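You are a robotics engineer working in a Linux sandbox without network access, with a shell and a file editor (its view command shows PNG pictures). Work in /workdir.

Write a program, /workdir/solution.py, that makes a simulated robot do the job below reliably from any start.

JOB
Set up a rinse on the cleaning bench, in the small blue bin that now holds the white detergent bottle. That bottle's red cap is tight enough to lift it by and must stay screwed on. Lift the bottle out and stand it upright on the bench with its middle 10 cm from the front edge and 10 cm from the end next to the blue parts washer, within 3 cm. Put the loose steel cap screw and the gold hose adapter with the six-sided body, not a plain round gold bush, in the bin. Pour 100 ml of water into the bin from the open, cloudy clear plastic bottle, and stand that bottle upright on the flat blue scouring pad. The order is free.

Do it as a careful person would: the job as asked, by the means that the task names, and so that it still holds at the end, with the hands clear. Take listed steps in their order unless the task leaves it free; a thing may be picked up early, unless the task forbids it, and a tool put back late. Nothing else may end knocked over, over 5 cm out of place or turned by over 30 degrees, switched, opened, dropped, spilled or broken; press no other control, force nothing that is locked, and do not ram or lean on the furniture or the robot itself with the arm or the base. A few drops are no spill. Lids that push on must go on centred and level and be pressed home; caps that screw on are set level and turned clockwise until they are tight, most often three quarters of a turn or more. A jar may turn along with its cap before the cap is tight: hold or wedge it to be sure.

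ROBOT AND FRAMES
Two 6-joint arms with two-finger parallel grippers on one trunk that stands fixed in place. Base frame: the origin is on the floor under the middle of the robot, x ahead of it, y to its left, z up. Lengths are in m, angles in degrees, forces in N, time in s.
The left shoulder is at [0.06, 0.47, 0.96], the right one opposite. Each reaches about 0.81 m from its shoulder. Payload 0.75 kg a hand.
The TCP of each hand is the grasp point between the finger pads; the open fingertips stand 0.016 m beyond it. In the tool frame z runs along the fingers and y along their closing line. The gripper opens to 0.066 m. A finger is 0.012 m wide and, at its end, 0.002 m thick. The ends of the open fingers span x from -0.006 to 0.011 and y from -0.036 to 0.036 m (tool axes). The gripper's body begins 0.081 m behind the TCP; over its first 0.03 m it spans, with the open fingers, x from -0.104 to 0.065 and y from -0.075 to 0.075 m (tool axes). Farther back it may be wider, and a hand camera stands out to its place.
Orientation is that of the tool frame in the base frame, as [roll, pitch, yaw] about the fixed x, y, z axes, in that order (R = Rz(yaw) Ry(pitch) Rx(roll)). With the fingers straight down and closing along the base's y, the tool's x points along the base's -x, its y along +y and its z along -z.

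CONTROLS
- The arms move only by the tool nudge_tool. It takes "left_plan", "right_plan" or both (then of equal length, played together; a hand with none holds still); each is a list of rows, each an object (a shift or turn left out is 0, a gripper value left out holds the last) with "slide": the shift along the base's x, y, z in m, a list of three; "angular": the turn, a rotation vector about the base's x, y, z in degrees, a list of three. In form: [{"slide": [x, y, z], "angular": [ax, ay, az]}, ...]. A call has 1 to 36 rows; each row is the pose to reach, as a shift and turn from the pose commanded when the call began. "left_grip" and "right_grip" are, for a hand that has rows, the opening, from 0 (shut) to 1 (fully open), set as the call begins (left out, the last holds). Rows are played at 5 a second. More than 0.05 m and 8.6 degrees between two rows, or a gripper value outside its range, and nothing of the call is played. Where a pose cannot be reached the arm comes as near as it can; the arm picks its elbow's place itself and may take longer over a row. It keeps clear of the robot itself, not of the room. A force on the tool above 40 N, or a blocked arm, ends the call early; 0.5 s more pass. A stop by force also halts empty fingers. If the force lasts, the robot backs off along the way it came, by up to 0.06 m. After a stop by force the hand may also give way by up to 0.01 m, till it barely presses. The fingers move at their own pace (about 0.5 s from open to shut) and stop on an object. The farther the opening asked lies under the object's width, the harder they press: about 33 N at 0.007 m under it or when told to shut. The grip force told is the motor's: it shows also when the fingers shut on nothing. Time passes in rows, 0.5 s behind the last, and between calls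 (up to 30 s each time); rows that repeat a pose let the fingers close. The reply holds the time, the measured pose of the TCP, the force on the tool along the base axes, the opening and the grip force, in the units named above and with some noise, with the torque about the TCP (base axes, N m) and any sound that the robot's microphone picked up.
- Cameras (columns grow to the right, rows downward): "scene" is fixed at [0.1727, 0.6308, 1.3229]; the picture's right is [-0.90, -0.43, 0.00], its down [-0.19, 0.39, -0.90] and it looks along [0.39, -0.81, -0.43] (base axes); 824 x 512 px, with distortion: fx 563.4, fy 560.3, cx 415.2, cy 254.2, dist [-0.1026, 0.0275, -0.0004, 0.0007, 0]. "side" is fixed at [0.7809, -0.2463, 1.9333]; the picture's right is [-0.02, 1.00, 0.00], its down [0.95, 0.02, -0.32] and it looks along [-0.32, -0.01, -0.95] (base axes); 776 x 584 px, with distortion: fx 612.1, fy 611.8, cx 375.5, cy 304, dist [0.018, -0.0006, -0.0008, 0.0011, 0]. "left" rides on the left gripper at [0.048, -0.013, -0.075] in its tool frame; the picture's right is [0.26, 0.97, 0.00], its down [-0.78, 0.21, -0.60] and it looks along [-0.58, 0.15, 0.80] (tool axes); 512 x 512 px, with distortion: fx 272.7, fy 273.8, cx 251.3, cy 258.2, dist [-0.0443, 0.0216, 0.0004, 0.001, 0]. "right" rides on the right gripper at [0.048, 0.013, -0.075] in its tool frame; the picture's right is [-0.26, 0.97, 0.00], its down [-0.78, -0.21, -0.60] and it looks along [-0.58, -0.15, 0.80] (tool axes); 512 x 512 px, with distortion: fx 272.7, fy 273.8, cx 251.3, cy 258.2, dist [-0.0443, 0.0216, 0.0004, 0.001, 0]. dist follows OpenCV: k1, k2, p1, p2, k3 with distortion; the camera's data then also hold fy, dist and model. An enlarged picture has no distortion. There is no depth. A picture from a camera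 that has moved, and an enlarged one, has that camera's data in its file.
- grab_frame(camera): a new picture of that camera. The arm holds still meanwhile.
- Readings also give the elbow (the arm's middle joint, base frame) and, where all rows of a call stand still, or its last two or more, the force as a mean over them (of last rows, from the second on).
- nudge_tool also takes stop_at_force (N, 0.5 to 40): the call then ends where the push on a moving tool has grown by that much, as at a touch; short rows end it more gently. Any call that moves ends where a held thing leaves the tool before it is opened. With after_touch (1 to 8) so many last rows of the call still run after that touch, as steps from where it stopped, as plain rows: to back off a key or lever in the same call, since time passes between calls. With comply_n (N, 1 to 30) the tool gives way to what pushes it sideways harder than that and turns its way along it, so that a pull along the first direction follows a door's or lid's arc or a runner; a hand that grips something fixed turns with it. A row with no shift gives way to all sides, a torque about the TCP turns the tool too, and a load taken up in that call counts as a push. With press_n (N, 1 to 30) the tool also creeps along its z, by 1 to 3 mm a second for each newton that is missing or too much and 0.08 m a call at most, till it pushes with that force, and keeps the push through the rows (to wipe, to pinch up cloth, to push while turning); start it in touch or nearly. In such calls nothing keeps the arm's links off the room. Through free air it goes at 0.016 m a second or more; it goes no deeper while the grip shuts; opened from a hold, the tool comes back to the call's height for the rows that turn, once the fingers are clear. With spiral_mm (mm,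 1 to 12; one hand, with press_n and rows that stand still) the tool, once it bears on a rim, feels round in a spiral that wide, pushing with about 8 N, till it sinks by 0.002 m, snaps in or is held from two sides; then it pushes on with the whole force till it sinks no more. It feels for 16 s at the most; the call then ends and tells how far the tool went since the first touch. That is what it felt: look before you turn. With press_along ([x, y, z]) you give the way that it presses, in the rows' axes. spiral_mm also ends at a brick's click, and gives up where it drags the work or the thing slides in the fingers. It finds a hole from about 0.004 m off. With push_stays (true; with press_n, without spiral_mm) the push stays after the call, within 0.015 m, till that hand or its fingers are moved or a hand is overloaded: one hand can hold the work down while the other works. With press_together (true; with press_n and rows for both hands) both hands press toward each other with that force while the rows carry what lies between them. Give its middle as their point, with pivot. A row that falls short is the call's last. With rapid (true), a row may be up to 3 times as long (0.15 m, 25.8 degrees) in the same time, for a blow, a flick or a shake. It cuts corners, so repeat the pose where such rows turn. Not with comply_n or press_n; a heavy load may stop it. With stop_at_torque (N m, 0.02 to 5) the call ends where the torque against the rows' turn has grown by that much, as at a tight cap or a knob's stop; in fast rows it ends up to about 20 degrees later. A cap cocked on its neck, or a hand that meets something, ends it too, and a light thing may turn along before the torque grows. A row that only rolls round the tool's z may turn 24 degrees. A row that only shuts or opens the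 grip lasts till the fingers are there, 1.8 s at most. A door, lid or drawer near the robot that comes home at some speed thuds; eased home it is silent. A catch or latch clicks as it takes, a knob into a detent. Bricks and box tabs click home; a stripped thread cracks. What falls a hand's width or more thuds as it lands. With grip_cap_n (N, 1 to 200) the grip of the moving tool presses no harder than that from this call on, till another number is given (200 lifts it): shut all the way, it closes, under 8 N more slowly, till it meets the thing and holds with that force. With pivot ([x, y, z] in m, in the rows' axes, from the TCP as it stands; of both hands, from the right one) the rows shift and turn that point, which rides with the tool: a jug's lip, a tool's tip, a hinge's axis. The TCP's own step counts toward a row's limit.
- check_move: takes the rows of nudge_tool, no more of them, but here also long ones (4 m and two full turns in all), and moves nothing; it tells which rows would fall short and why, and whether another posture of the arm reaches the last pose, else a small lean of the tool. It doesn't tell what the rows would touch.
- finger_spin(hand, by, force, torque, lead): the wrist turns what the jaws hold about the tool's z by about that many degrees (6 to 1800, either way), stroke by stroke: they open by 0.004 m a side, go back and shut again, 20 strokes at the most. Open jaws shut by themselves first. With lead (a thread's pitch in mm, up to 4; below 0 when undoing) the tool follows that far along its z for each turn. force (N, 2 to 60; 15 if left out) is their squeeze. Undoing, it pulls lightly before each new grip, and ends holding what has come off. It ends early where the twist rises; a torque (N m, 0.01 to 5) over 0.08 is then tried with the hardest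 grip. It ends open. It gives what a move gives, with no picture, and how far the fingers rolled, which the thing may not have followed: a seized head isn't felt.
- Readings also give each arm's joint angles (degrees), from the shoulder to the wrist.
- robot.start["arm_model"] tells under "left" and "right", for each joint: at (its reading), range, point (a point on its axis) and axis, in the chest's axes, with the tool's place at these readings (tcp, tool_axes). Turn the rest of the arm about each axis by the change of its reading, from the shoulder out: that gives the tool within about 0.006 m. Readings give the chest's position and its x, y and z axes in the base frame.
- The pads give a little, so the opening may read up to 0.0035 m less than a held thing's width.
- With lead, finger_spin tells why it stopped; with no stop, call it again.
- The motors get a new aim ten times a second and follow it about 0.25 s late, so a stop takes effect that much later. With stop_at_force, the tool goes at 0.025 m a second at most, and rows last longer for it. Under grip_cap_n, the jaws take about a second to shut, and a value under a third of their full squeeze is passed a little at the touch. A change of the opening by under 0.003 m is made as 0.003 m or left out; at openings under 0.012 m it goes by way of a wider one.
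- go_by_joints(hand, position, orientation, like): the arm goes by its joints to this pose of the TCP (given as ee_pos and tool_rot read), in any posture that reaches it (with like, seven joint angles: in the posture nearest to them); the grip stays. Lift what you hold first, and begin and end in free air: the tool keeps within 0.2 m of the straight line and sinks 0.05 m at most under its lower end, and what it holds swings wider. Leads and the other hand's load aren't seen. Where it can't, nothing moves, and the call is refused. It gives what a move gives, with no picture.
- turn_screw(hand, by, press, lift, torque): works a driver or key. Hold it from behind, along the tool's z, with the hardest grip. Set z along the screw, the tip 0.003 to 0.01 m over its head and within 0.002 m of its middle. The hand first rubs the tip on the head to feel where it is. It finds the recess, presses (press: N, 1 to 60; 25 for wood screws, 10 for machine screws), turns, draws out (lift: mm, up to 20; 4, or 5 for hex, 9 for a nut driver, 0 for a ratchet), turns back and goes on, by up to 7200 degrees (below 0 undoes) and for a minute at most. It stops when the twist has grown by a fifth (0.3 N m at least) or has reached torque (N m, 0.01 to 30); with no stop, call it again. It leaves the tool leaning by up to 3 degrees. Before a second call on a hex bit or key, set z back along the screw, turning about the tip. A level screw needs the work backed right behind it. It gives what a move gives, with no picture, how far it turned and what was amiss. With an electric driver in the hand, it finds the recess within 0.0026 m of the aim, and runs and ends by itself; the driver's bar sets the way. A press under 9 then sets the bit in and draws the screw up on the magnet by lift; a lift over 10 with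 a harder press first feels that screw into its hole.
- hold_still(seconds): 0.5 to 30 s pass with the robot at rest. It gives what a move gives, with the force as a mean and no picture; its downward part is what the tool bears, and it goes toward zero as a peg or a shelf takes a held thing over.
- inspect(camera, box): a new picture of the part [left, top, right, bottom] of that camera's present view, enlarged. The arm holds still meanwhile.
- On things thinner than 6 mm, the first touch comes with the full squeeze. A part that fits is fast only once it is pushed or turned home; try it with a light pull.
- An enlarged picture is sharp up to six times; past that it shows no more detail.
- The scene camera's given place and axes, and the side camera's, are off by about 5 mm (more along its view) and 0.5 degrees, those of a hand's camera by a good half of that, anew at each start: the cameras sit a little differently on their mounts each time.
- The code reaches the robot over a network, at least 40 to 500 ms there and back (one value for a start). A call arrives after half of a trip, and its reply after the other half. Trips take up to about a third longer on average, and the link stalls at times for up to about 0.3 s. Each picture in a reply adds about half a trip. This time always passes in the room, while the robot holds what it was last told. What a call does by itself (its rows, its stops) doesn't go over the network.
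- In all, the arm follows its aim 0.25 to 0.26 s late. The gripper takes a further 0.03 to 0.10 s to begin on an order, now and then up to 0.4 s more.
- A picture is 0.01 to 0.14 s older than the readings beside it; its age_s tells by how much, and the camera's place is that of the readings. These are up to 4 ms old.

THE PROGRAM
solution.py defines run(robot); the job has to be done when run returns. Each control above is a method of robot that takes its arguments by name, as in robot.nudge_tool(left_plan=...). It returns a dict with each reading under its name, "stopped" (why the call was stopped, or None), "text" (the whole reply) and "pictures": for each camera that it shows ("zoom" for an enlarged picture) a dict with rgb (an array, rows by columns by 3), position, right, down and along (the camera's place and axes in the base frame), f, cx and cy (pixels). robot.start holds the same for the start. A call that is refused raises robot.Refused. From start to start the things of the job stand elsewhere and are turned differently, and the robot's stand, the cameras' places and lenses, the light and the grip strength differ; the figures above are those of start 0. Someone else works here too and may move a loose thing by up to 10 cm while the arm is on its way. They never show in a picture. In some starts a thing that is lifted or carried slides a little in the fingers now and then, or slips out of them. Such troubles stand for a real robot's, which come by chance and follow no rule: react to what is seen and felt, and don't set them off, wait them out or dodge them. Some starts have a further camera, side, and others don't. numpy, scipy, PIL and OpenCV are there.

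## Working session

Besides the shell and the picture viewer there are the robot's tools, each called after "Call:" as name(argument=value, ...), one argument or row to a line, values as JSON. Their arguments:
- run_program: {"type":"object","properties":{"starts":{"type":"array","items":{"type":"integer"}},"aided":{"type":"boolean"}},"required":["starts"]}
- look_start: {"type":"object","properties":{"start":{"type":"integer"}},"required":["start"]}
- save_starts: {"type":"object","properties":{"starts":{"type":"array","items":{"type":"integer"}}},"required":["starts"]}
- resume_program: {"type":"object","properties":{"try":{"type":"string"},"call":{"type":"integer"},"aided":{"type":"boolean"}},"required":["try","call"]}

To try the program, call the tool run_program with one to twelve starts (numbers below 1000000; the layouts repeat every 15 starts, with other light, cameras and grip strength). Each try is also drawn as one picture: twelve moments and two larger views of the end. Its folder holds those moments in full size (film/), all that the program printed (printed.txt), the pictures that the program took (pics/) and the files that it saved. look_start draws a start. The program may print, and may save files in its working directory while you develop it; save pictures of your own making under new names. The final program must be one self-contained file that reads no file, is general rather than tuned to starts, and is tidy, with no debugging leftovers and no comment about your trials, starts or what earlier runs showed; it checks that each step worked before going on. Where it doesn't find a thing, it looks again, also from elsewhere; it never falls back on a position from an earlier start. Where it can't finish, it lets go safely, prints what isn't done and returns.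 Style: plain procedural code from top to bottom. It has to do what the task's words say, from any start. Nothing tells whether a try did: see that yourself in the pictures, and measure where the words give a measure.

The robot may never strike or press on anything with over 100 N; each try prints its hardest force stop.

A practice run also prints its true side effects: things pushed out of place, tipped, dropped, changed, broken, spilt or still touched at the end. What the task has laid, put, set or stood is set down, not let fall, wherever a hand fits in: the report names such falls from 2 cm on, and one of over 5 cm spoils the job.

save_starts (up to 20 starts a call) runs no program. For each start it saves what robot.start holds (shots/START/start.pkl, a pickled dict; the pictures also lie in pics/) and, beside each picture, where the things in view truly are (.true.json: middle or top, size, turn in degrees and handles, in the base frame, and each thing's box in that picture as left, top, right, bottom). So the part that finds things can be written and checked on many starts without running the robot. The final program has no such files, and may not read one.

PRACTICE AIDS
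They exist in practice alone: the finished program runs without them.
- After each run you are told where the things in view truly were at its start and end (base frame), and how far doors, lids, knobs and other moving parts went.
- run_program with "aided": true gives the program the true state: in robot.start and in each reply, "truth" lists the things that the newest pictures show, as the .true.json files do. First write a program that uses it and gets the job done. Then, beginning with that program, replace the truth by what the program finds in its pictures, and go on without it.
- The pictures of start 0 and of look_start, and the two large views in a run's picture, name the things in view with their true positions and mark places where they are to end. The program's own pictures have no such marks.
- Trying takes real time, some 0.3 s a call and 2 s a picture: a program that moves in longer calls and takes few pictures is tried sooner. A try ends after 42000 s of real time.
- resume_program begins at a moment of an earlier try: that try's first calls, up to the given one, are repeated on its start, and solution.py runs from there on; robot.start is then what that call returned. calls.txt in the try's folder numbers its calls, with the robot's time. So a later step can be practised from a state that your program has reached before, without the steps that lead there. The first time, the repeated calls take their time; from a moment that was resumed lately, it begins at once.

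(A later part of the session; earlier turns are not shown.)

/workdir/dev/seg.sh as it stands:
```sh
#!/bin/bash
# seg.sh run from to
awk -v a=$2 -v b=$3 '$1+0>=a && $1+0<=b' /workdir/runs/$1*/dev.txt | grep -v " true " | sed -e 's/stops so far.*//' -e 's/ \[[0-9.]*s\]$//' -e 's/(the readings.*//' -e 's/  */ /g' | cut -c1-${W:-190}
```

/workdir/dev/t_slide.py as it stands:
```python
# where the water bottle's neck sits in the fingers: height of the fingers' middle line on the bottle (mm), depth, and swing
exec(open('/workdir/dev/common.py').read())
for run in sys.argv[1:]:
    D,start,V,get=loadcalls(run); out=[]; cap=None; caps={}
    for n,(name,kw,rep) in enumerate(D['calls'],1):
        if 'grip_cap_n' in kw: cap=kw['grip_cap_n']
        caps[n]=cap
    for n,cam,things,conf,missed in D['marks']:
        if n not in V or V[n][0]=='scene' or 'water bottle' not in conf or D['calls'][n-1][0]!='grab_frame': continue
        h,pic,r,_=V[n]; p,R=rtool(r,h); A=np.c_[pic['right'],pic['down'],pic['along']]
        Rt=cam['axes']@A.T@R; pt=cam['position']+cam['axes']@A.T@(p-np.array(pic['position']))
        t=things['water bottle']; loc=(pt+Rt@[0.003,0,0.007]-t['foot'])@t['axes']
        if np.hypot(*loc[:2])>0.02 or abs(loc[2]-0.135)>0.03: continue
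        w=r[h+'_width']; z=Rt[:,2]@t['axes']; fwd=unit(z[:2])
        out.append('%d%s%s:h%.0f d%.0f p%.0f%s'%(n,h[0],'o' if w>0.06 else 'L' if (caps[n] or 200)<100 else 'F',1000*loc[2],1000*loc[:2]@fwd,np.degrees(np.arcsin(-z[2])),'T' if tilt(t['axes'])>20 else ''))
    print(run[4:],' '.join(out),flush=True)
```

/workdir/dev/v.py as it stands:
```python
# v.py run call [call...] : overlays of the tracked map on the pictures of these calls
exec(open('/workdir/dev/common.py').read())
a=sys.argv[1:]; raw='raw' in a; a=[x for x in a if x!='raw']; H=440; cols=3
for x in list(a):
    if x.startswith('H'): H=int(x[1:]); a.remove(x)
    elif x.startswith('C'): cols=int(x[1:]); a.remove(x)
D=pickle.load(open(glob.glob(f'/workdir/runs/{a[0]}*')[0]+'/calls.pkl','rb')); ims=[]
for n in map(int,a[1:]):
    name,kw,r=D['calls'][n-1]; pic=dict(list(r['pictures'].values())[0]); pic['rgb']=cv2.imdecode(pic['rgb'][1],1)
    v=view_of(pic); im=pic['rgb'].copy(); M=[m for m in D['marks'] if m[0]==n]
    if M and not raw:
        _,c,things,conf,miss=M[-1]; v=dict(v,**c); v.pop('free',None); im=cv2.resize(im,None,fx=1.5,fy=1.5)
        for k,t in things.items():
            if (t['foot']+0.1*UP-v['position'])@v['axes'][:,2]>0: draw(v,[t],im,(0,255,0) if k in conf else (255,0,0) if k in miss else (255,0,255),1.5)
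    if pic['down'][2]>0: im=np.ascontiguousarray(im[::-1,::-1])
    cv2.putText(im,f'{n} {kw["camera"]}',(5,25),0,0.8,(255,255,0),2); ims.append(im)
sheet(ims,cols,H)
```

```bash
cd /workdir; W=230 dev/seg.sh 028_start113 144 170; echo; W=230 dev/seg.sh 028_start115 118 132;  W=230 dev/seg.sh 028_start115 174 183; echo; W=230 dev/seg.sh 028_start110 122 131
```

```text
144 track right bin(535,-81,1|-0|t0) wat(496,49,1|0|t0) sup [11, 65] strain -18 MISSED ['pad']
144 search pad views 1 score 0.23 pad(589,268,0|-0|t0)
145 r nudge 4 t314 W1313 [0.4933 0.0462 0.9587] q [ 56 37 79 -99 21 -73] F [-10. -12. 4.] w 0.066 0.1 
145 settle True err [0.1 0.8 1.2] [0.1 0.1 0.2]
146 track right bin(535,-81,1|-0|t0) wat(496,49,1|0|t0) sup [13, 62] strain -9
146 settle True err [0. 1. 0.7] [0.1 0.1 0.2]
147 r nudge 3 {'right_grip': 0.0, 'grip_cap_n': 200} t316 W1320 [0.4945 0.0467 0.9593] q [ 56 37 79 -99 22 -74] F [ -6. -10. 5.] w 0.0546 33.1 
148 r nudge 3 {'right_grip': 0.0, 'grip_cap_n': 10} t317 W1323 [0.4946 0.0468 0.9593] q [ 56 37 78 -99 21 -74] F [-10. -12. 4.] w 0.0547 11.3 
149 r nudge 8 t319 W1329 [0.4948 0.0502 0.9803] q [ 56 36 74 -77 22 -98] F [ 1. 1. -11.] w 0.0547 10.1 
150 r nudge 6 t321 W1335 [0.4959 0.0515 1.0184] q [ 56 34 70 -63 24 -112] F [ 1. 2. -11.] w 0.0546 9.9 
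151 track right bin(535,-81,1|-0|t0) wat(490,53,61|35|t3) sup [12, 36] strain -7
151 best_pour (0.0, 0.12, 6)
151 route right room 0.022 via [[0.51, 0.01, 1.05], [0.52, -0.04, 1.05]]
152 r nudge 24 t329 W1361 [ 0.5177 -0.0359 1.0624] q [ 57 33 65 -66 56 -104] F [ -2. -3. -10.] w 0.0546 10.5 
153 track right bin(535,-81,1|-0|t0) wat(517,-43,100|5|t4) sup [11, 37] strain -6
153 best_pour (0.0, 0.12, 6)
153 route right room 0.021 via [[0.52, -0.04, 1.05]]
154 r nudge 2 t333 W1374 [ 0.5191 -0.0381 1.0584] q [ 57 33 65 -66 55 -102] F [10. 18. -0.] w 0.0546 10.6 
155 track right bin(535,-81,1|-0|t0) wat(519,-41,95|4|t3) sup [10, 36] strain -8
156 r nudge 3 {'right_grip': 0.0, 'grip_cap_n': 200} t336 W1384 [ 0.5192 -0.0378 1.0573] q [ 57 32 66 -66 55 -102] F [10. 17. -2.] w 0.0542 32.1 
157 r nudge 3 t337 W1387 [ 0.5204 -0.0394 1.0498] q [ 57 32 68 -70 54 -96] F [12. 18. -1.] w 0.0542 32.1 
157 settle True err [ 2.9 2.9 -2.5] [-0.1 0.6 -0.3]
158 r hold_ 0 t340 W1393 [ 0.5201 -0.0394 1.0499] q [ 57 32 68 -70 54 -95] F [ 9. 15. -2.] w 0.0542 32.2 
158 route left room 0.058 via [[0.2, 0.19, 1.15], [0.25, 0.16, 1.12], [0.29, 0.14, 1.1]]
159 l nudge 9 t343 W1401 [0.2897 0.146 1.1028] q [ 62 -17 109 -18 49 31] F [-0. -2. 8.] w 0.066 0.1 
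160 track left det(396,151,-0|49|t0) bin(535,-81,1|-0|t0) pad(610,192,0|82|t0) ben(297,250,-2|-0|t0) wat(527,-36,83|4|t1) sup [29, 30, 27, 7, 30] strain 4
161 water_line height 44.1 clear 2.06
161 gauge 181.9 ml
162 r nudge 27 t349 W1421 [ 0.5247 -0.0555 0.9956] q [ 50 27 82 -61 33 -40] F [14. 19. -6.] w 0.0542 32.2 
163 track left det(396,151,-0|48|t0) bin(535,-81,1|-0|t0) pad(611,192,0|82|t0) ben(297,250,-2|-0|t0) wat(520,79,99|-5|t61) sup [29, 28, 28, 7, 34] strain 11
164 track right det(396,151,-0|49|t0) bin(535,-81,1|-0|t0) wat(522,78,99|-6|t61) sup [15, 13, 39] strain 4
165 r nudge 7 t353 W1434 [ 0.5255 -0.0656 0.9971] q [ 47 24 88 -63 22 -34] F [13. 17. -6.] w 0.0542 32.3 
166 r nudge 14 t356 W1523 [ 0.5249 -0.0746 0.9781] q [ 44 23 97 -112 14 28] F [12. 11. -7.] w 0.0541 31.8 
167 r hold_ 0 t360 W1534 [ 0.5248 -0.0749 0.9788] q [ 44 23 97 -112 14 29] F [10. 9. -6.] w 0.0541 31.5 
167 pour_once from 181.9 want 40.0 bias 0.00 -> tilt 84.41 for 5.8 s
168 r nudge 35 t363 W1842 [ 0.5274 -0.058 1.0359] q [ 48 23 81 -48 29 -65] F [-1. -1. 0.] w 0.0 23.1 stopped in row 10 (right hand): the held thing left the tool; the commanded pose is now the measured one stopped in row 10 (right
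169 r hold_ 0 t364 W2124 [ 0.5274 -0.058 1.0359] q [ 48 23 81 -48 29 -65] F [-1. -2. 0.] w 0.0 23.5 heard: thud, thud
169 TROUBLE the right hand has lost its load
169 RAISED the right hand has lost its load
169 route left room 0.058 via [[0.25, 0.17, 1.12], [0.19, 0.19, 1.14], [0.13, 0.21, 1.17]]
170 l nudge 9 t367 W2314 [0.1213 0.2112 1.1735] q [ 72 -26 95 6 93 -4] F [ 0. 0. -10.] w 0.066 0.1 heard: thud, thud

118 track right bin(503,-71,1|0|t0) pad(564,211,-1|163|t0) ben(290,305,-2|0|t0) wat(485,63,1|-0|t0) sup [15, 14, 13, 59] strain 1
119 r nudge 4 t275 W1232 [0.4833 0.0569 0.9561] q [ 59 39 76 -92 27 -84] F [-12. -17. 4.] w 0.0659 0.1 
119 settle True err [ 0. 0.9 -0.3] [-0. -0.1 -0.1]
120 track right pad(564,211,-1|163|t0) ben(290,305,-2|0|t0) wat(485,62,1|-0|t0) sup [12, 12, 54] strain -8
120 settle True err [ 0.1 1. -0.1] [-0.1 -0.2 -0.1]
121 r nudge 3 {'right_grip': 0.0, 'grip_cap_n': 200} t277 W1238 [0.4847 0.0572 0.9574] q [ 59 39 75 -91 27 -84] F [-10. -16. 4.] w 0.0547 32.9 
122 r nudge 3 {'right_grip': 0.0, 'grip_cap_n': 10} t278 W1242 [0.485 0.0577 0.9575] q [ 59 39 75 -92 27 -84] F [-6. -8. 2.] w 0.0547 10.8 
123 r nudge 9 t280 W1249 [0.4849 0.0602 0.9757] q [ 59 38 71 -74 28 -102] F [ 0. 1. -13.] w 0.0547 10.4 
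124 r nudge 8 t283 W1255 [0.4868 0.0624 1.0157] q [ 59 36 66 -63 30 -115] F [ 0. -0. -12.] w 0.0547 10.2 
125 track right bin(503,-70,1|0|t0) ben(291,305,-2|0|t0) wat(488,67,63|31|t1) sup [6, 8, 39] strain 2
125 best_pour (0.0, 0.13, 0)
125 route right room 0.021 via [[0.41, 0.02, 1.06], [0.49, -0.03, 1.06]]
126 r nudge 29 t292 W1284 [ 0.4876 -0.0304 1.0932] q [ 61 33 57 -63 67 -109] F [-13. -25. -9.] w 0.0544 9.8 
127 track right bin(503,-70,1|0|t0) wat(489,-29,132|-2|t2) sup [10, 44] strain 4
127 best_pour (0.0, 0.13, 0)
127 route right room 0.014 via [[0.49, -0.03, 1.06]]
128 r nudge 7 t297 W1299 [ 0.4898 -0.0302 1.0648] q [ 61 33 62 -63 64 -105] F [4. 8. 5.] w 0.0544 9.6 
129 track right bin(503,-70,1|0|t0) wat(488,-25,104|-1|t2) sup [8, 42] strain -10
130 r nudge 3 {'right_grip': 0.0, 'grip_cap_n': 200} t300 W1311 [ 0.4898 -0.0303 1.0634] q [ 61 33 62 -63 64 -105] F [-3. -5. -1.] w 0.0544 32.3 
130 settle True err [-1.2 3.1 3.8] [-0.3 1.8 0.6]
131 r hold_ 0 t302 W1318 [ 0.49 -0.0304 1.063 ] q [ 61 33 62 -63 64 -105] F [-3. -5. -1.] w 0.0544 33.1 
131 route left room 0.057 via [[0.18, 0.2, 1.14], [0.23, 0.2, 1.11], [0.29, 0.21, 1.08]]
132 l nudge 10 t305 W1326 [0.2886 0.2011 1.092 ] q [ 49 -30 126 2 34 -4] F [ 0. -3. 8.] w 0.0659 0.0 
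174 r nudge 35 t435 W7860 [ 0.4922 -0.0313 1.077 ] q [ 59 29 65 -61 58 -105] F [-11. -22. -6.] w 0.054 31.4 
175 r nudge 11 t438 W7949 [ 0.4919 -0.0327 1.0578] q [ 61 33 63 -65 64 -102] F [-11. -24. -6.] w 0.054 31.5 
176 r hold_ 0 t440 W8025 [ 0.4914 -0.0319 1.0583] q [ 61 34 63 -65 64 -102] F [ -7. -16. -3.] w 0.054 31.6 
177 track left det(392,207,0|-22|t0) bin(503,-69,1|0|t0) pad(563,209,-1|163|t0) wat(498,-20,91|-2|t3) sup [31, 33, 14, 31] strain 6
178 water_line height 21.4 clear 1.88
178 gauge 78.9 ml
179 r nudge 3 {'right_grip': 0.0, 'grip_cap_n': 10} t442 W8086 [ 0.4917 -0.032 1.0583] q [ 61 34 63 -65 64 -102] F [-12. -23. -7.] w 0.0544 11.3 
179 attempt STEP ENDS None
179 route left room 0.058 via [[0.23, 0.2, 1.11], [0.18, 0.2, 1.14], [0.13, 0.21, 1.17]]
180 l nudge 10 t445 W8154 [0.1299 0.2063 1.173 ] q [ 75 -26 95 1 90 -2] F [ -1. 8. -13.] w 0.0659 0.1 
180 shared_spot [0.349 0.098 0.82 ]
180 route right room 0.019 via [[0.42, 0.03, 1.06], [0.34, 0.09, 1.01]]
181 r nudge 21 t457 W8258 [0.4246 0.0317 1.044 ] q [ 66 29 72 -62 49 -110] F [-3. -8. -3.] w 0.0331 0.2 stopped in row 13 (right hand): the held thing left the tool; the commanded pose is now the measured one stopped in row 13 (ri
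182 r hold_ 0 t458 W8326 [0.4243 0.032 1.0438] q [ 66 29 72 -62 49 -110] F [1. 4. 1.] w 0.0086 0.0 heard: thud, thud
182 TROUBLE the right hand has lost its load
182 RAISED the right hand has lost its load
183 r nudge 3 {'right_grip': 1.0, 'grip_cap_n': 200} t460 W8374 [0.4243 0.0321 1.0439] q [ 66 29 72 -62 49 -110] F [-2. -6. -2.] w 0.0659 0.1 heard: thud

122 track right bin(499,-138,1|-1|t0) pad(546,151,-1|93|t0) ben(296,251,-2|-1|t0) wat(461,-7,1|0|t0) sup [7, 15, 11, 63] strain -8
123 r nudge 3 t283 W1312 [0.4349 0.0061 0.9525] q [ 59 27 98 -112 26 -60] F [ -9. -11. 3.] w 0.0659 0.0 
123 settle True err [-0.8 0.2 -0.1] [ 0.3 -0.1 0.2]
124 track right bin(499,-138,1|-1|t0) pad(546,151,-1|93|t0) ben(296,252,-2|-1|t0) wat(461,-7,1|1|t0) sup [17, 14, 10, 57] strain 0
124 settle True err [-0.6 0. -0.1] [ 0.3 -0.1 0.2]
125 r nudge 3 {'right_grip': 0.0, 'grip_cap_n': 200} t285 W1319 [0.4366 0.0066 0.9535] q [ 59 27 98 -112 26 -61] F [ -8. -12. 2.] w 0.0555 32.6 
126 r nudge 3 {'right_grip': 0.0, 'grip_cap_n': 10} t287 W1323 [0.4371 0.0065 0.9538] q [ 59 27 98 -111 26 -61] F [ -6. -10. 3.] w 0.0557 10.8 
127 r nudge 6 t288 W1328 [0.4367 0.0078 0.9833] q [ 60 24 94 -91 24 -82] F [ -0. 1. -11.] w 0.0557 11.2 
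128 r nudge 3 t291 W1551 [0.4379 0.009 1.0253] q [ 59 21 91 -78 24 -98] F [-1. -4. -2.] w 0.0258 0.1 stopped in row 3 (right hand): the held thing left the tool; the commanded pose is now the measured one stopped in row 3 (right h
129 r hold_ 0 t293 W1761 [0.4383 0.0096 1.0265] q [ 59 21 91 -79 24 -97] F [0. 0. 1.] w 0.0 13.2 
129 TROUBLE the right hand has lost its load
129 RAISED the right hand has lost its load
130 r nudge 3 {'right_grip': 1.0, 'grip_cap_n': 200} t295 W1973 [0.4383 0.0095 1.0265] q [ 59 21 91 -79 24 -97] F [-0. -0. -0.] w 0.0657 0.1 
131 r nudge 4 t296 W2171 [0.4378 0.0112 1.0355] q [ 59 21 88 -68 25 -108] F [ 1. 0. -8.] w 0.0657 0.1 
```

```bash
cd /workdir; python dev/v.py 028_start113 146 151 153 155 164 160 H480 C3
```

```text
(no output)
```

View /workdir/dev/m1.png

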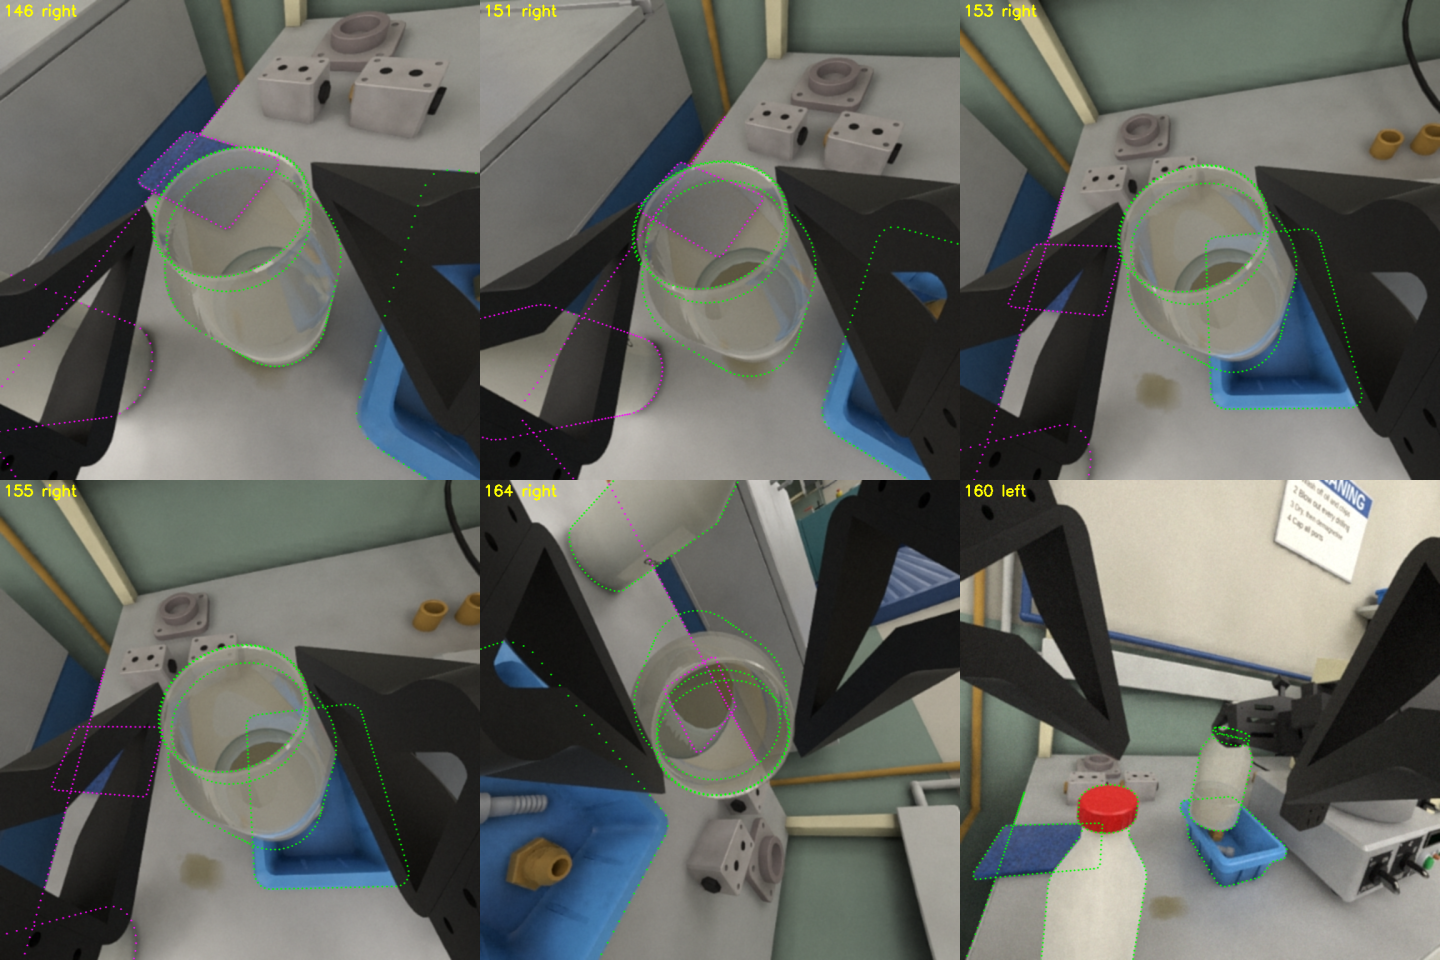

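```bash
cd /workdir; sed -e "s/'water bottle'/'detergent'/g" -e "s/abs(loc\[2\]-0.135)/abs(loc[2]-0.198)/" -e "s/\[0.003,0,0.007\]/[0.003,0,-0.002]/" dev/t_slide.py > dev/t_slide2.py; (timeout 550 python dev/t_slide2.py $(ls runs | grep -E '^(022|028)') > /tmp/s2.txt &  timeout 550 python dev/t_slide.py 028_start105 028_start106 028_start108 028_start109 028_start111 028_start114 022_start100 022_start101 022_start102 022_start103 > /tmp/s1.txt; wait); sed -e 's/ d-*[0-9]* p[0-9]*//g' /tmp/s2.txt; echo; sed -e 's/ p[0-9]*//g' /tmp/s1.txt
```

```text
start100 26lo:h195 31lF:h197 35lF:h197 36lF:h197 38lF:h197 40lF:h196 42lF:h197 44lF:h197 62lo:h195 66lF:h195 68lF:h196 69lF:h196 71lF:h196 73lF:h196 75lF:h196
start101 26ro:h192 30rF:h193 32rF:h193 33rF:h192 35rF:h193 37rF:h194 39rF:h193
start102 26ro:h197 31rF:h198 33rF:h199 34rF:h198 36rF:h199 38rF:h199 40rF:h199
start103 26ro:h201 30rF:h201 32rF:h201 33rF:h200 35rF:h201 37rF:h201 39rF:h201 41rF:h201
start104 28ro:h191 33rL:h191 35rL:h191 36rL:h191 38rL:h191 40rL:h191 42rL:h192 44rL:h191
start105 32ro:h200 37rL:h200 40rL:h200 41rL:h199 43rL:h199 45rL:h199 47rL:h199
start106 28ro:h192 33rL:h192 36rL:h191 37rL:h191 39rL:h192 41rL:h192 43rL:h192 45rL:h192 47rL:h192
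start107 29lo:h200 34lL:h200 37lL:h201 38lL:h202 40lL:h201 42lL:h200 44lL:h201 46lL:h200
start108 36ro:h196 41rL:h196 43rL:h196 44rL:h196 46rL:h196 48rL:h196 50rL:h196 52rL:h196
start109 28lo:h195 33lL:h195 35lL:h196 36lL:h196 38lL:h195 40lL:h195 42lL:h195 44lL:h195
start110 28ro:h200 33rL:h199 35rL:h199 36rL:h198 38rL:h200 40rL:h200 42rL:h200 44rL:h200 46rL:h200 48rL:h200
start111 28ro:h197 33rL:h196 35rL:h197 36rL:h196 38rL:h197 40rL:h197 42rL:h197
start112 28ro:h199 33rL:h200 36rL:h200 37rL:h200 39rL:h200 41rL:h200 43rL:h200 45rL:h200
start113 55ro:h195 60rL:h195 62rL:h195 63rL:h195 65rL:h195 67rL:h195 69rL:h195
start114 28lo:h195 33lL:h196 35lL:h196 36lL:h197 38lL:h196 40lL:h196 42lL:h196 44lL:h196
start115 28lo:h196 34lL:h197 36lL:h197 37lL:h198 39lL:h197 41lL:h197 43lL:h197

start105 121ro:h138 d-1 126rL:h139 d0 128rL:h140 d-0 130rL:h140 d-0 139rF:h139 d-0T 150rF:h139 d-0T 161rF:h139 d-0T 172rF:h139 d-0T 184rL:h140 d0 185rL:h141 d1 187rL:h140 d0 189rL:h142 d1 208lo:h136 d4 220lL:h135 d4 223lL:h135 d4 224lL:h136 d4 226lL:h139 d2 228lL:h139 d1 230lL:h139 d2 232lL:h139 d1
start106 123lo:h136 d1 128lL:h136 d2 131lL:h137 d3 132lL:h136 d3 134lL:h135 d3 136lL:h136 d3 138lL:h136 d4 140lL:h137 d5 157ro:h131 d5 162rL:h132 d6 164rL:h133 d6 166rL:h133 d6 178rF:h134 d5T 192rF:h134 d5T 206rF:h134 d4T 220rF:h135 d4T 240rL:h137 d4 241rL:h137 d4 243rL:h136 d4 245rL:h136 d4 247rL:h136 d4 267lo:h137 d1 272lL:h136 d2 275lL:h137 d3 276lL:h136 d3 278lL:h137 d3 280lL:h138 d3 282lL:h138 d3
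start108 133ro:h134 d3 143rL:h139 d0 145rL:h136 d2 147rL:h137 d2 155rF:h136 d1T 166rF:h136 d2T 177rF:h137 d2T 188rF:h138 d4T 200rL:h139 d4 201rL:h139 d5 203rL:h140 d6 205rL:h140 d5 207rL:h140 d6 229lo:h136 d-2 235lL:h136 d1 237lL:h135 d0 238lL:h135 d-0 240lL:h136 d-0 242lL:h136 d0 244lL:h136 d-1
start109 120ro:h133 d1 126rL:h137 d1 129rL:h136 d2 131rL:h136 d2 140rF:h135 d2T 151rF:h136 d1T 162rF:h136 d1T 173rF:h136 d1T 185rL:h137 d1 186rL:h137 d2 188rL:h138 d2 190rL:h138 d2 209lo:h142 d-1 215lL:h136 d2 217lL:h142 d1 218lL:h143 d1 220lL:h142 d1 222lL:h142 d-5
start111 121ro:h137 d2 126rL:h138 d3 128rL:h138 d3 130rL:h139 d3 139rF:h138 d3T 150rF:h137 d4T 161rF:h137 d3T 173rL:h140 d4 174rL:h139 d3 176rL:h139 d4 178rL:h138 d3 180rL:h138 d4 199lo:h134 d1 204lL:h136 d2 206lL:h137 d3 207lL:h137 d3 209lL:h138 d0 211lL:h138 d0 213lL:h136 d1 215lL:h135 d1 217lL:h135 d1
start114 117ro:h136 d2 122rL:h138 d3 124rL:h139 d4 126rL:h138 d3 136rF:h137 d3T 147rF:h137 d3T 158rF:h136 d3T 169rF:h137 d3T 181rL:h137 d3 182rL:h137 d3 184rL:h138 d3 186rL:h138 d3 188rL:h139 d4 213lo:h137 d4 218lL:h136 d6 220lL:h135 d4 221lL:h135 d3 223lL:h137 d0 225lL:h136 d0 227lL:h137 d1 229lL:h137 d1
start100 232ro:h134 d2 236rF:h133 d4 238rF:h134 d4 240rF:h134 d4 248rF:h133 d4T 259rF:h135 d3T 270rF:h135 d3T 281rF:h135 d2T 292rF:h135 d3T 303rF:h135 d2T 314rF:h136 d2T 325rF:h138 d2 326rF:h138 d2 328rF:h138 d3 330rF:h136 d3 332rF:h138 d3 374lo:h137 d3
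start101 112ro:h132 d2 116rF:h134 d2 118rF:h134 d3 120rF:h134 d3 128rF:h134 d2T 139rF:h134 d2T 150rF:h135 d2 151rF:h135 d3 153rF:h135 d2 155rF:h133 d4 193lo:h136 d-1 197lF:h136 d1 199lF:h136 d-1 200lF:h136 d-1 202lF:h137 d-3 204lF:h135 d-4 206lF:h135 d-3
start102 154ro:h137 d0 158rF:h137 d2 160rF:h137 d2 162rF:h138 d1 171rF:h137 d1T 182rF:h137 d1T 193rF:h137 d1T 204rF:h137 d1T 215rF:h138 d1 216rF:h138 d2 218rF:h138 d1 220rF:h139 d1 222rF:h140 d0 239lo:h135 d4 243lF:h134 d6 245lF:h133 d7 246lF:h132 d6 248lF:h133 d7 250lF:h133 d7 252lF:h133 d7 254lF:h133 d7
start103 117ro:h140 d0 121rF:h147 d2 123rF:h144 d3 125rF:h144 d3 133rF:h144 d7T 144rF:h144 d8T 155rF:h144 d8T 166rF:h145 d8 167rF:h145 d8 169rF:h145 d10 171rF:h146 d10 173rF:h146 d10 175rF:h146 d10 193lo:h136 d0 197lF:h135 d0 199lF:h136 d1 200lF:h135 d1 202lF:h136 d-0 204lF:h136 d1 206lF:h136 d1
```

```bash
cd /workdir; ls dev; for r in runs/022* runs/028*; do echo -n "${r:5} "; grep -E "_grip': 0.0" $r/dev.txt | awk '{for(i=1;i<=NF;i++) if($i=="w" && $(i+1)>0.045) printf "%s%s:%s/%s ", $1,$2,$(i+1),$(i+2)}'; echo; done; echo; W=200 dev/seg.sh 023_start100 372 385; echo;  grep -E "^(37[2-9]|38[0-5]) " runs/024_start100/dev.txt | sed -e 's/stops so far.*//' -e 's/  */ /g' | cut -c1-200
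```

```text
build.sh
common.py
crop.py
exp1.py
exp2.py
explib.py
h_006_start3.png
h_007_start1.png
h_007_start11.png
h_007_start18.png
h_007_start41.png
h_007_start7.png
handfit.pkl
hook.py
lib0.py
log.sh
m1.png
m2.png
meas.py
mont.py
o1.txt
o2.txt
obs.pkl
offl.py
seg.sh
shapefit.py
show.py
simall.sh
simk.py
spill.py
sub.py
summ.py
t_ben.py
t_cover.py
t_crop.py
t_dbl.py
t_ev.py
t_fing.py
t_fing2.py
t_fing3.py
t_flow.py
t_flow2.py
t_fm.py
t_gauge.py
t_hand0.py
t_hand1.py
t_hand2.py
t_lag.py
t_lay.py
t_map.py
t_mask.py
t_model.py
t_obst.py
t_own.py
t_own2.py
t_piv.py
t_pour.py
t_prof.py
t_rect.py
t_rise.py
t_sag.py
t_sag2.py
t_scene.py
t_screw.py
t_screw2.py
t_search.py
t_shape.py
t_shape2.py
t_slide.py
t_slide2.py
t_survey.py
t_tmp.py
t_touch.py
t_unw.py
tr.py
v.py
vis0.py
wraps.py
x_water.py
022_start100 233r:0.0552/27.3 375l:0.0548/27.0 
022_start101 113r:0.0545/33.3 194l:0.0547/33.1 
022_start102 155r:0.0557/32.3 240l:0.055/33.0 
022_start103 118r:0.0533/32.6 194l:0.0542/33.1 
028_start104 122r:0.0555/32.5 123r:0.0557/10.0 131r:0.0549/32.5 170r:0.0549/10.3 200l:0.0554/32.9 201l:0.0557/11.4 
028_start105 122r:0.0557/32.9 123r:0.0557/10.0 131r:0.0557/32.5 181r:0.0557/10.8 217l:0.0547/33.0 218l:0.055/12.0 
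028_start106 124l:0.0554/26.9 125l:0.0557/11.2 158r:0.055/26.9 159r:0.055/11.7 167r:0.0548/26.3 237r:0.0543/11.4 268l:0.055/27.5 269l:0.0552/11.9 
028_start107 125r:0.0543/32.6 126r:0.0546/10.5 159r:0.0543/33.1 160r:0.0546/10.6 168r:0.0543/32.1 207r:0.0543/11.3 237l:0.0554/32.7 238l:0.0556/11.1 
028_start108 139r:0.0555/20.1 140r:0.0556/11.0 148r:0.0554/20.6 197r:0.0544/10.6 231l:0.0549/20.5 232l:0.055/11.1 
028_start109 122r:0.0545/25.4 123r:0.0545/10.4 132r:0.0545/25.1 182r:0.0545/10.0 211l:0.0565/24.5 212l:0.0568/10.7 
028_start110 125r:0.0555/32.6 126r:0.0557/10.8 
028_start111 122r:0.0545/31.8 123r:0.0547/9.8 131r:0.0543/31.1 170r:0.0545/10.1 200l:0.0549/31.8 201l:0.0553/11.4 
028_start112 123r:0.0544/27.6 124r:0.0544/11.7 160r:0.0544/27.7 161r:0.0548/11.8 169r:0.0543/27.6 218r:0.0544/11.9 267l:0.0555/28.1 268l:0.0556/12.1 
028_start113 147r:0.0546/33.1 148r:0.0547/11.3 156r:0.0542/32.1 
028_start114 118r:0.0547/25.6 119r:0.0549/10.4 127r:0.0546/25.5 178r:0.0547/11.1 214l:0.0553/26.3 215l:0.0555/11.4 
028_start115 121r:0.0547/32.9 122r:0.0547/10.8 130r:0.0544/32.3 179r:0.0544/11.3 

awk: fatal: cannot open file `/workdir/runs/023_start100*/dev.txt' for reading: No such file or directory
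grep: runs/024_start100/dev.txt: No such file or directory
```

```bash
cd /workdir; cat src/40_arm.py; sed -n 1,200p src/45_room.py
```

```text
# ------------------------------------------------------------------ arm geometry

SHOULDER = {"left": np.array([0.06, 0.47, 0.96]), "right": np.array([0.06, -0.47, 0.96])}
OTHER = {"left": "right", "right": "left"}
UPPER_ARM, FOREARM, HAND, ELBOW_OFFSET = 0.3059, 0.30, 0.20, 11.31


def aim(yaw, pitch, roll=0.0):
    """Tool axes for fingers that point to the yaw and so many degrees below level."""
    return Rotation.from_euler("ZYZ", [yaw, 90 + pitch, roll], degrees=True).as_matrix()


def bearing(hand, point):
    away = np.asarray(point)[..., :2] - SHOULDER[hand][:2]
    return np.degrees(np.arctan2(away[..., 1], away[..., 0]))


def level(yaw):
    return yawed(yaw)[:, 0]


def forearms(hand, wrists):
    """For each place of the wrist, the elbow, the forearm's axes and the angles of the joints up to the elbow."""
    arm = wrists - SHOULDER[hand]
    length = np.clip(np.linalg.norm(arm, axis=1), 0.05, UPPER_ARM + FOREARM - 1e-4)
    azimuth = np.arctan2(arm[:, 1], arm[:, 0])
    rise = np.arctan2(arm[:, 2], np.hypot(arm[:, 0], arm[:, 1]))
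    upper = rise + np.arccos((length ** 2 + UPPER_ARM ** 2 - FOREARM ** 2) / (2 * length * UPPER_ARM))
    lower = rise - np.arccos((length ** 2 + FOREARM ** 2 - UPPER_ARM ** 2) / (2 * length * FOREARM))
    elbows = SHOULDER[hand] + UPPER_ARM * np.c_[np.cos(upper) * np.cos(azimuth), np.cos(upper) * np.sin(azimuth), np.sin(upper)]
    lean = np.pi / 2 - upper - np.radians(ELBOW_OFFSET)
    frames = Rotation.from_euler("ZY", np.c_[azimuth, np.pi / 2 - lower]).as_matrix()
    return elbows, frames, np.c_[azimuth, lean, 0 * lean, np.pi / 2 - lower - lean]


def postures(hand, points, axes):
    """Elbows, wrists and joint angles for tool poses; the left arm's angles are counted like the right one's."""
    wrists = points - HAND * axes[:, :, 2]
    elbows, frames, joints = forearms(hand, wrists)
    local = frames.transpose(0, 2, 1) @ axes
    twist, roll = np.arctan2(local[:, 1, 2], local[:, 0, 2]), np.arctan2(local[:, 2, 1], -local[:, 2, 0])
    return elbows, wrists, np.degrees(np.c_[joints, twist, np.arccos(np.clip(local[:, 2, 2], -1, 1)), roll])


def stretch(hand, points, axes):
    """How far the wrist is from the shoulder."""
    return np.linalg.norm(points - HAND * axes[..., 2] - SHOULDER[hand], axis=-1)


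def unwound(hand, poses, steps):
    """The poses with further ones between them, at which the wrist's joints turn evenly."""
    _, wrists, joints = postures(hand, np.array([point for point, _ in poses]), np.array([axes for _, axes in poses]))
    shares = np.linspace(0, len(poses) - 1, (len(poses) - 1) * steps + 1)
    blend = np.array([np.interp(shares, np.arange(len(poses)), column) for column in np.c_[wrists, joints[:, 4:]].T]).T
    axes = forearms(hand, blend[:, :3])[1] @ Rotation.from_euler("ZYZ", blend[:, 3:], degrees=True).as_matrix()
    return list(zip(blend[:, :3] + HAND * axes[:, :, 2], axes))


def trace(hand, poses, stride, sweep):
    """Tool poses along straight lines through the poses, at most a stride (m) and a sweep (degrees) apart."""
    points, axes = [poses[0][0][None]], [poses[0][1][None]]
    for (start, start_axes), (end, end_axes) in zip(poses, poses[1:]):
        first, last = yawed(-bearing(hand, start)) @ start_axes, yawed(-bearing(hand, end)) @ end_axes
        change = Rotation.from_matrix(last @ first.T).as_rotvec()
        angle = np.degrees(np.linalg.norm(change)) + abs(bearing(hand, end) - bearing(hand, start))
        count = int(np.ceil(max(np.linalg.norm(end - start) / stride, angle / sweep, 1)))
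        share = np.arange(1, count + 1)[:, None] / count
        points.append(start + share * (end - start))
        axes.append(turn(np.radians(bearing(hand, points[-1]))[:, None] * UP) @ turn(share * change) @ first)
    return np.vstack(points), np.vstack(axes)


def joint_twists(model, angles):
    """The axes of an arm's six joints at these angles."""
    chain = np.array([[np.add(point, UP * 0.96), axis, np.zeros(3)] for point, axis in zip(model["point"], model["axis"])])
    amounts = np.radians(np.subtract(angles, model["at"]))
    twists = []
    for index in (0, 1, 3, 4, 5, 6):
        point, axis = twisted(chain[index, 0], chain[index, 1], chain[:index], amounts[:index])
        twists.append([point, axis, np.zeros(3)])
    return np.array(twists)


# ------------------------------------------------------------------ room for the arms

def block(low, high, origin, axes=np.eye(3), rounding=0.0):
    """An upright obstacle: middle, turn, half sizes and the radius of its upright edges."""
    low, high = np.array(low, float), np.array(high, float)
    return np.r_[origin + axes @ (low + high) / 2, np.radians(heading(axes)), (high - low) / 2, rounding]


def post(origin, radius, bottom, top):
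    return block([0, 0, bottom], [0, 0, top], origin, rounding=radius)


def blocks(thing):
    """The obstacles that a thing makes; with the bench come the bath and its bowl, the oven and the washer."""
    foot, axes = thing["foot"], thing["axes"]
    if thing["kind"] == "bench":
        return [block([0.05, -0.76, 0], [0.34, -0.45, 0.118], foot, axes), post(placed(thing, np.array([0.207, -0.6, 0])), 0.118, 0, 0.182),
                block([0.15, -1.3, 0], [0.65, -0.85, 0.43], foot, axes), block([-0.03, 0.13, -0.5], [0.8, 0.9, 0.14], foot, axes)]
    if thing["kind"] == "bin":
        return [block(np.multiply(low, [side, side, 1]), np.multiply(high, [side, side, 1]), foot, axes) for side in (1, -1)
                for low, high in (([0.07, -0.0625, 0], [0.085, 0.0625, 0.06]), ([-0.085, 0.048, 0], [0.085, 0.0625, 0.06]))]
    posts = {"detergent": [(0.036, 0.152), (0.023, 0.206)], "water bottle": [(0.04, 0.122), (0.029, 0.142)],
             "adapter": [(0.015, 0.038)], "screw": [(0.018, 0.018)], "pad": []}[thing["kind"]]
    return [post(foot, radius, 0, top) for radius, top in posts]


FINGER_BALLS, ARM_BALLS = 16, 37


def hand_balls(hand, opening):
    """The hand as balls in the tool frame (x, y, z, radius), the fingers first."""
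    fingers = [[0.004 + flare * back, side * (opening / 2 + 0.001 + 0.15 * back), 0.012 - back, 0.005 + 0.17 * back] for side in (1, -1)
               for back, flare in [(0.0, 0.0), (0.012, -0.06)] + list(itertools.product((0.028, 0.046, 0.064), (-0.2, 0.1)))]
    rail = [[x, y, -0.097, 0.02] for x in (-0.016, 0.016) for y in (-0.057, -0.028, 0.0, 0.028, 0.057)]
    mounts = [[0.048, 0.013 if hand == "right" else -0.013, -0.082, 0.021], [-0.08, 0, -0.105, 0.034], [-0.05, 0, -0.135, 0.025]]
    return np.array(fingers + rail + mounts + [[0, 0, z, 0.043] for z in (-0.13, -0.165, -0.2)])


def load_balls(kind):
    """A held thing as balls in its own frame."""
    if kind in ("adapter", "screw"):
        return np.array([[0, 0, 0.012, 0.018]])
    radius = SHAPES[kind]["radius"]
    sole = np.c_[ring(radius - 0.012, 0.012, 8), np.full(8, 0.012)]
    return np.vstack([sole, [[0, 0, z, radius] for z in np.linspace(0.04, 0.135 if kind == "detergent" else 0.1, 4)]])


def arm_balls(job, hand, points, axes, opening):
    """Middles and radii of the balls that make the hand, the forearm and, last, the load, for each tool pose."""
    elbows, wrists, _ = postures(hand, points, axes)
    local = hand_balls(hand, opening)
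    middles = [points[:, None] + local[:, :3] @ axes.transpose(0, 2, 1),
               wrists[:, None] + np.linspace(0.2, 1, 5)[:, None] * (elbows - wrists)[:, None]]
    radii = [local[:, 3], np.full(5, 0.04)]
    if hand in job["held"]:
        load = job["held"][hand]
        local = load_balls(load["kind"])
        middles.append(points[:, None] + placed(load, local[:, :3]) @ axes.transpose(0, 2, 1))
        radii.append(local[:, 3])
    return np.concatenate(middles, 1), np.concatenate(radii)


def present_balls(job, hand):
    point, axes = tool(job, hand)
    middles, radii = arm_balls(job, hand, point[None], axes[None], job["opening"][hand])
    return middles[0], radii


def obstacles(job, hand, ignore):
    ignore = list(ignore) + [load["kind"] for load in job["held"].values()]
    found = [item for kind, thing in job["map"]["things"].items() if kind not in ignore for item in blocks(thing)]
    middles, radii = present_balls(job, OTHER[hand])
    return found + [post(middle, radius + 0.01, -radius, radius) for middle, radius in zip(middles, radii) if radius > 0.0125]


def gaps(points, barriers):
    """How far each point is from the nearest obstacle; negative inside one."""
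    nearest = np.full(points.shape[:-1], FAR)
    for x, y, z, yaw, half_x, half_y, half_z, rounding in barriers:
        local = np.abs((points - [x, y, z]) @ turn(UP * yaw)) - np.abs([half_x, half_y, half_z])
        aside = np.hypot(np.maximum(local[..., 0], 0), np.maximum(local[..., 1], 0)) + np.minimum(local[..., :2].max(-1), 0) - rounding
        gap = np.hypot(np.maximum(aside, 0), np.maximum(local[..., 2], 0)) + np.minimum(np.maximum(aside, local[..., 2]), 0)
        nearest = np.minimum(nearest, gap)
    return nearest


def margins(job, hand, points, axes, ignore=(), opening=None):
    """For each tool pose, the room (m) to the nearest obstacle or to the arm's own limits."""
    middles, radii = arm_balls(job, hand, points, axes, opening or job["opening"][hand])
    over = (middles[..., 2] - radii)[:, FINGER_BALLS:ARM_BALLS].min(1) - BENCH
    room = np.minimum(over, (gaps(middles, obstacles(job, hand, ignore)) - radii).min(1))
    joints = postures(hand, points, axes)[2]
    limits = np.min([joints[:, 5] - 8, 116 - joints[:, 5], 170 - np.abs(joints[:, 3:]).max(1), 68 - joints[:, 1]], 0)
    return np.min([room, 0.003 * limits, 0.4 * (0.592 - stretch(hand, points, axes))], 0)


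def rate_paths(job, hand, paths, ignore=(), opening=None):
    """For each list of tool poses, the least room along it and a cost that grows with tightness and length."""
    traced = [trace(hand, path, 0.02, 8) if len(path) > 1 else (path[0][0][None], path[0][1][None]) for path in paths]
    room = margins(job, hand, np.vstack([points for points, _ in traced]), np.vstack([axes for _, axes in traced]), ignore, opening)
    parts = np.split(room, np.cumsum([len(points) for points, _ in traced])[:-1])
    return np.array([part.min() for part in parts]), np.array([(0.25 + np.maximum(1 - part / 0.035, 0) ** 2 * 4).sum() for part in parts])


def route(job, hand, start, goal):
    """Tool poses that lead to the goal with the most room, and the least room on that way. Bottles stay upright."""
    steady = hand in job["held"] and job["held"][hand]["kind"] in BOTTLES
    points, axes = trace(hand, [start, goal], FAR, 2)
    middle = (points[len(points) // 2], axes[len(points) // 2]) if steady else unwound(hand, [start, goal], 2)[1]
    paths = [[start, goal]]
    for height in max(start[0][2], goal[0][2]) + np.array([0.0, 0.04, 0.08, 0.13, 0.19]):
        over_start, over_goal = [(np.r_[point[:2], height], turned) for point, turned in (start, goal)]
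        paths += [[start, over_start, over_goal, goal], [start, over_start, goal], [start, over_goal, goal]]
        for shift in grid([-0.2, -0.2], [0.2, 0.2], 0.08):
            via = np.r_[middle[0][:2] + shift, height]
            paths.append([start, (via, yawed(bearing(hand, via) - bearing(hand, middle[0])) @ middle[1]), goal])
    if not steady:
        paths = [unwound(hand, path, 3) for path in paths]
    room, cost = rate_paths(job, hand, paths)
    best = np.argmin(cost - 1000 * np.minimum(room, 0.008))
    return paths[best][1:], room[best]
```

```bash
cd /workdir; ls runs/023_start100 runs/024_start100 runs/025_start0; cat runs/023_start100/printed.txt | cut -c1-220 | tail -30; echo ----; cat runs/024_start100/printed.txt | cut -c1-220 | tail -40; ls old | tail; W=200 dev/seg.sh 022_start100 372 380
```

```text
runs/023_start100:
calls.txt
film
film.png
pics
printed.txt
solution.py

runs/024_start100:
calls.txt
film
film.png
pics
printed.txt
solution.py

runs/025_start0:
calls.txt
film
film.png
pics
printed.txt
solution.py
clock: 886.2
left_ee_pos: [0.3439, 0.0859, 1.0112]
left_tool_rot: [173.4, 59.2, 170.8]
left_ft_force: [-2.0, 4.1, 0.1]
l
start t 886.2 [0.31, 0.191, 0.86] [0.08, 0.079, 0.142] [0.804, 0.916]
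look t None [0.309, 0.19, 0.86] [0.08, 0.079, 0.142] [0.804, 0.916]
377 t 888.4 [0.308, 0.19, 0.86] [0.08, 0.079, 0.142] [0.804, 0.915]
look t None [0.308, 0.19, 0.86] [0.08, 0.079, 0.142] [0.804, 0.915]
378 t 892.5 [0.308, 0.19, 0.86] [0.08, 0.079, 0.142] [0.804, 0.915]
look t None [0.308, 0.19, 0.86] [0.08, 0.079, 0.142] [0.804, 0.915]
----
start 881.9 [0.349, 0.092, 0.891] [0.82, 0.962] 0.066 0.2 [0.3428, 0.0885, 0.9651] None
shut 883.9 [0.349, 0.092, 0.891] [0.82, 0.962] 0.0561 8.0 [0.3429, 0.0884, 0.9654] None
lift 886.5 [0.341, 0.092, 0.891] [0.82, 0.962] 0.0367 0.0 [0.3434, 0.0858, 1.0112] stopped in row 6 (left hand): the held thing left the tool; the commanded pose is now the measured one
rest 888.0 [0.341, 0.092, 0.891] [0.82, 0.962] 0.0128 0.1 [0.3438, 0.0856, 1.0117] None
20_shapes.py
30_vision.py
40_arm.py
common.py
src_017
src_018
src_019
src_022
src_024
src_028
372 l nudge 1 t881 [0.3422 0.0905 0.9635] q [ 74 16 109 -73 59 113] F [-4. 15. 0.] w 0.066 0.0 
373 l nudge 1 t882 [0.3427 0.0885 0.9652] q [ 74 16 108 -73 59 112] F [-3. 15. 0.] w 0.066 0.0 
373 settle True err [-0.2 -0.1 -0.5] [ 0.5 0.2 -0.1]
374 track left bin(488,-70,-0|2|t0) wat(349,97,1|-0|t0) sup [17, 53] strain 0
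374 settle True err [-0.1 -0.3 -0.5] [ 0.5 0.2 -0.1]
375 l nudge 3 {'left_grip': 0.0} t884 [0.3432 0.0881 0.9661] q [ 74 16 108 -73 59 112] F [-3. 14. 1.] w 0.0548 27.0 
376 l nudge 6 t886 [0.3438 0.0859 1.0113] q [ 74 13 102 -67 63 100] F [-1. 3. -0.] w 0.0 21.6 stopped in row 6 (left hand): the held thing left the tool; the commanded pose is now the measured one 
376 TROUBLE the left hand has lost its load
376 lose LOST water bottle
377 l nudge 3 {'left_grip': 1.0} t888 [0.3438 0.0859 1.0113] q [ 74 13 102 -67 63 100] F [-1. -0. 1.] w 0.0658 0.0 
377 route left room 0.047 via [[0.29, 0.17, 1.05], [0.22, 0.2, 1.09], [0.13, 0.21, 1.17]]
378 l nudge 16 t893 [0.1301 0.2017 1.1443] q [ 75 -26 101 0 86 -1] F [-1. 0. -9.] w 0.0658 0.0 
378 attempt STEP ENDS the left hand has lost its load
379 r nudge 6 t894 [ 0.394 -0.2317 1.16 ] q [36 -6 81 -1 78 -4] F [-11. -9. -12.] w 0.066 0.0 
```

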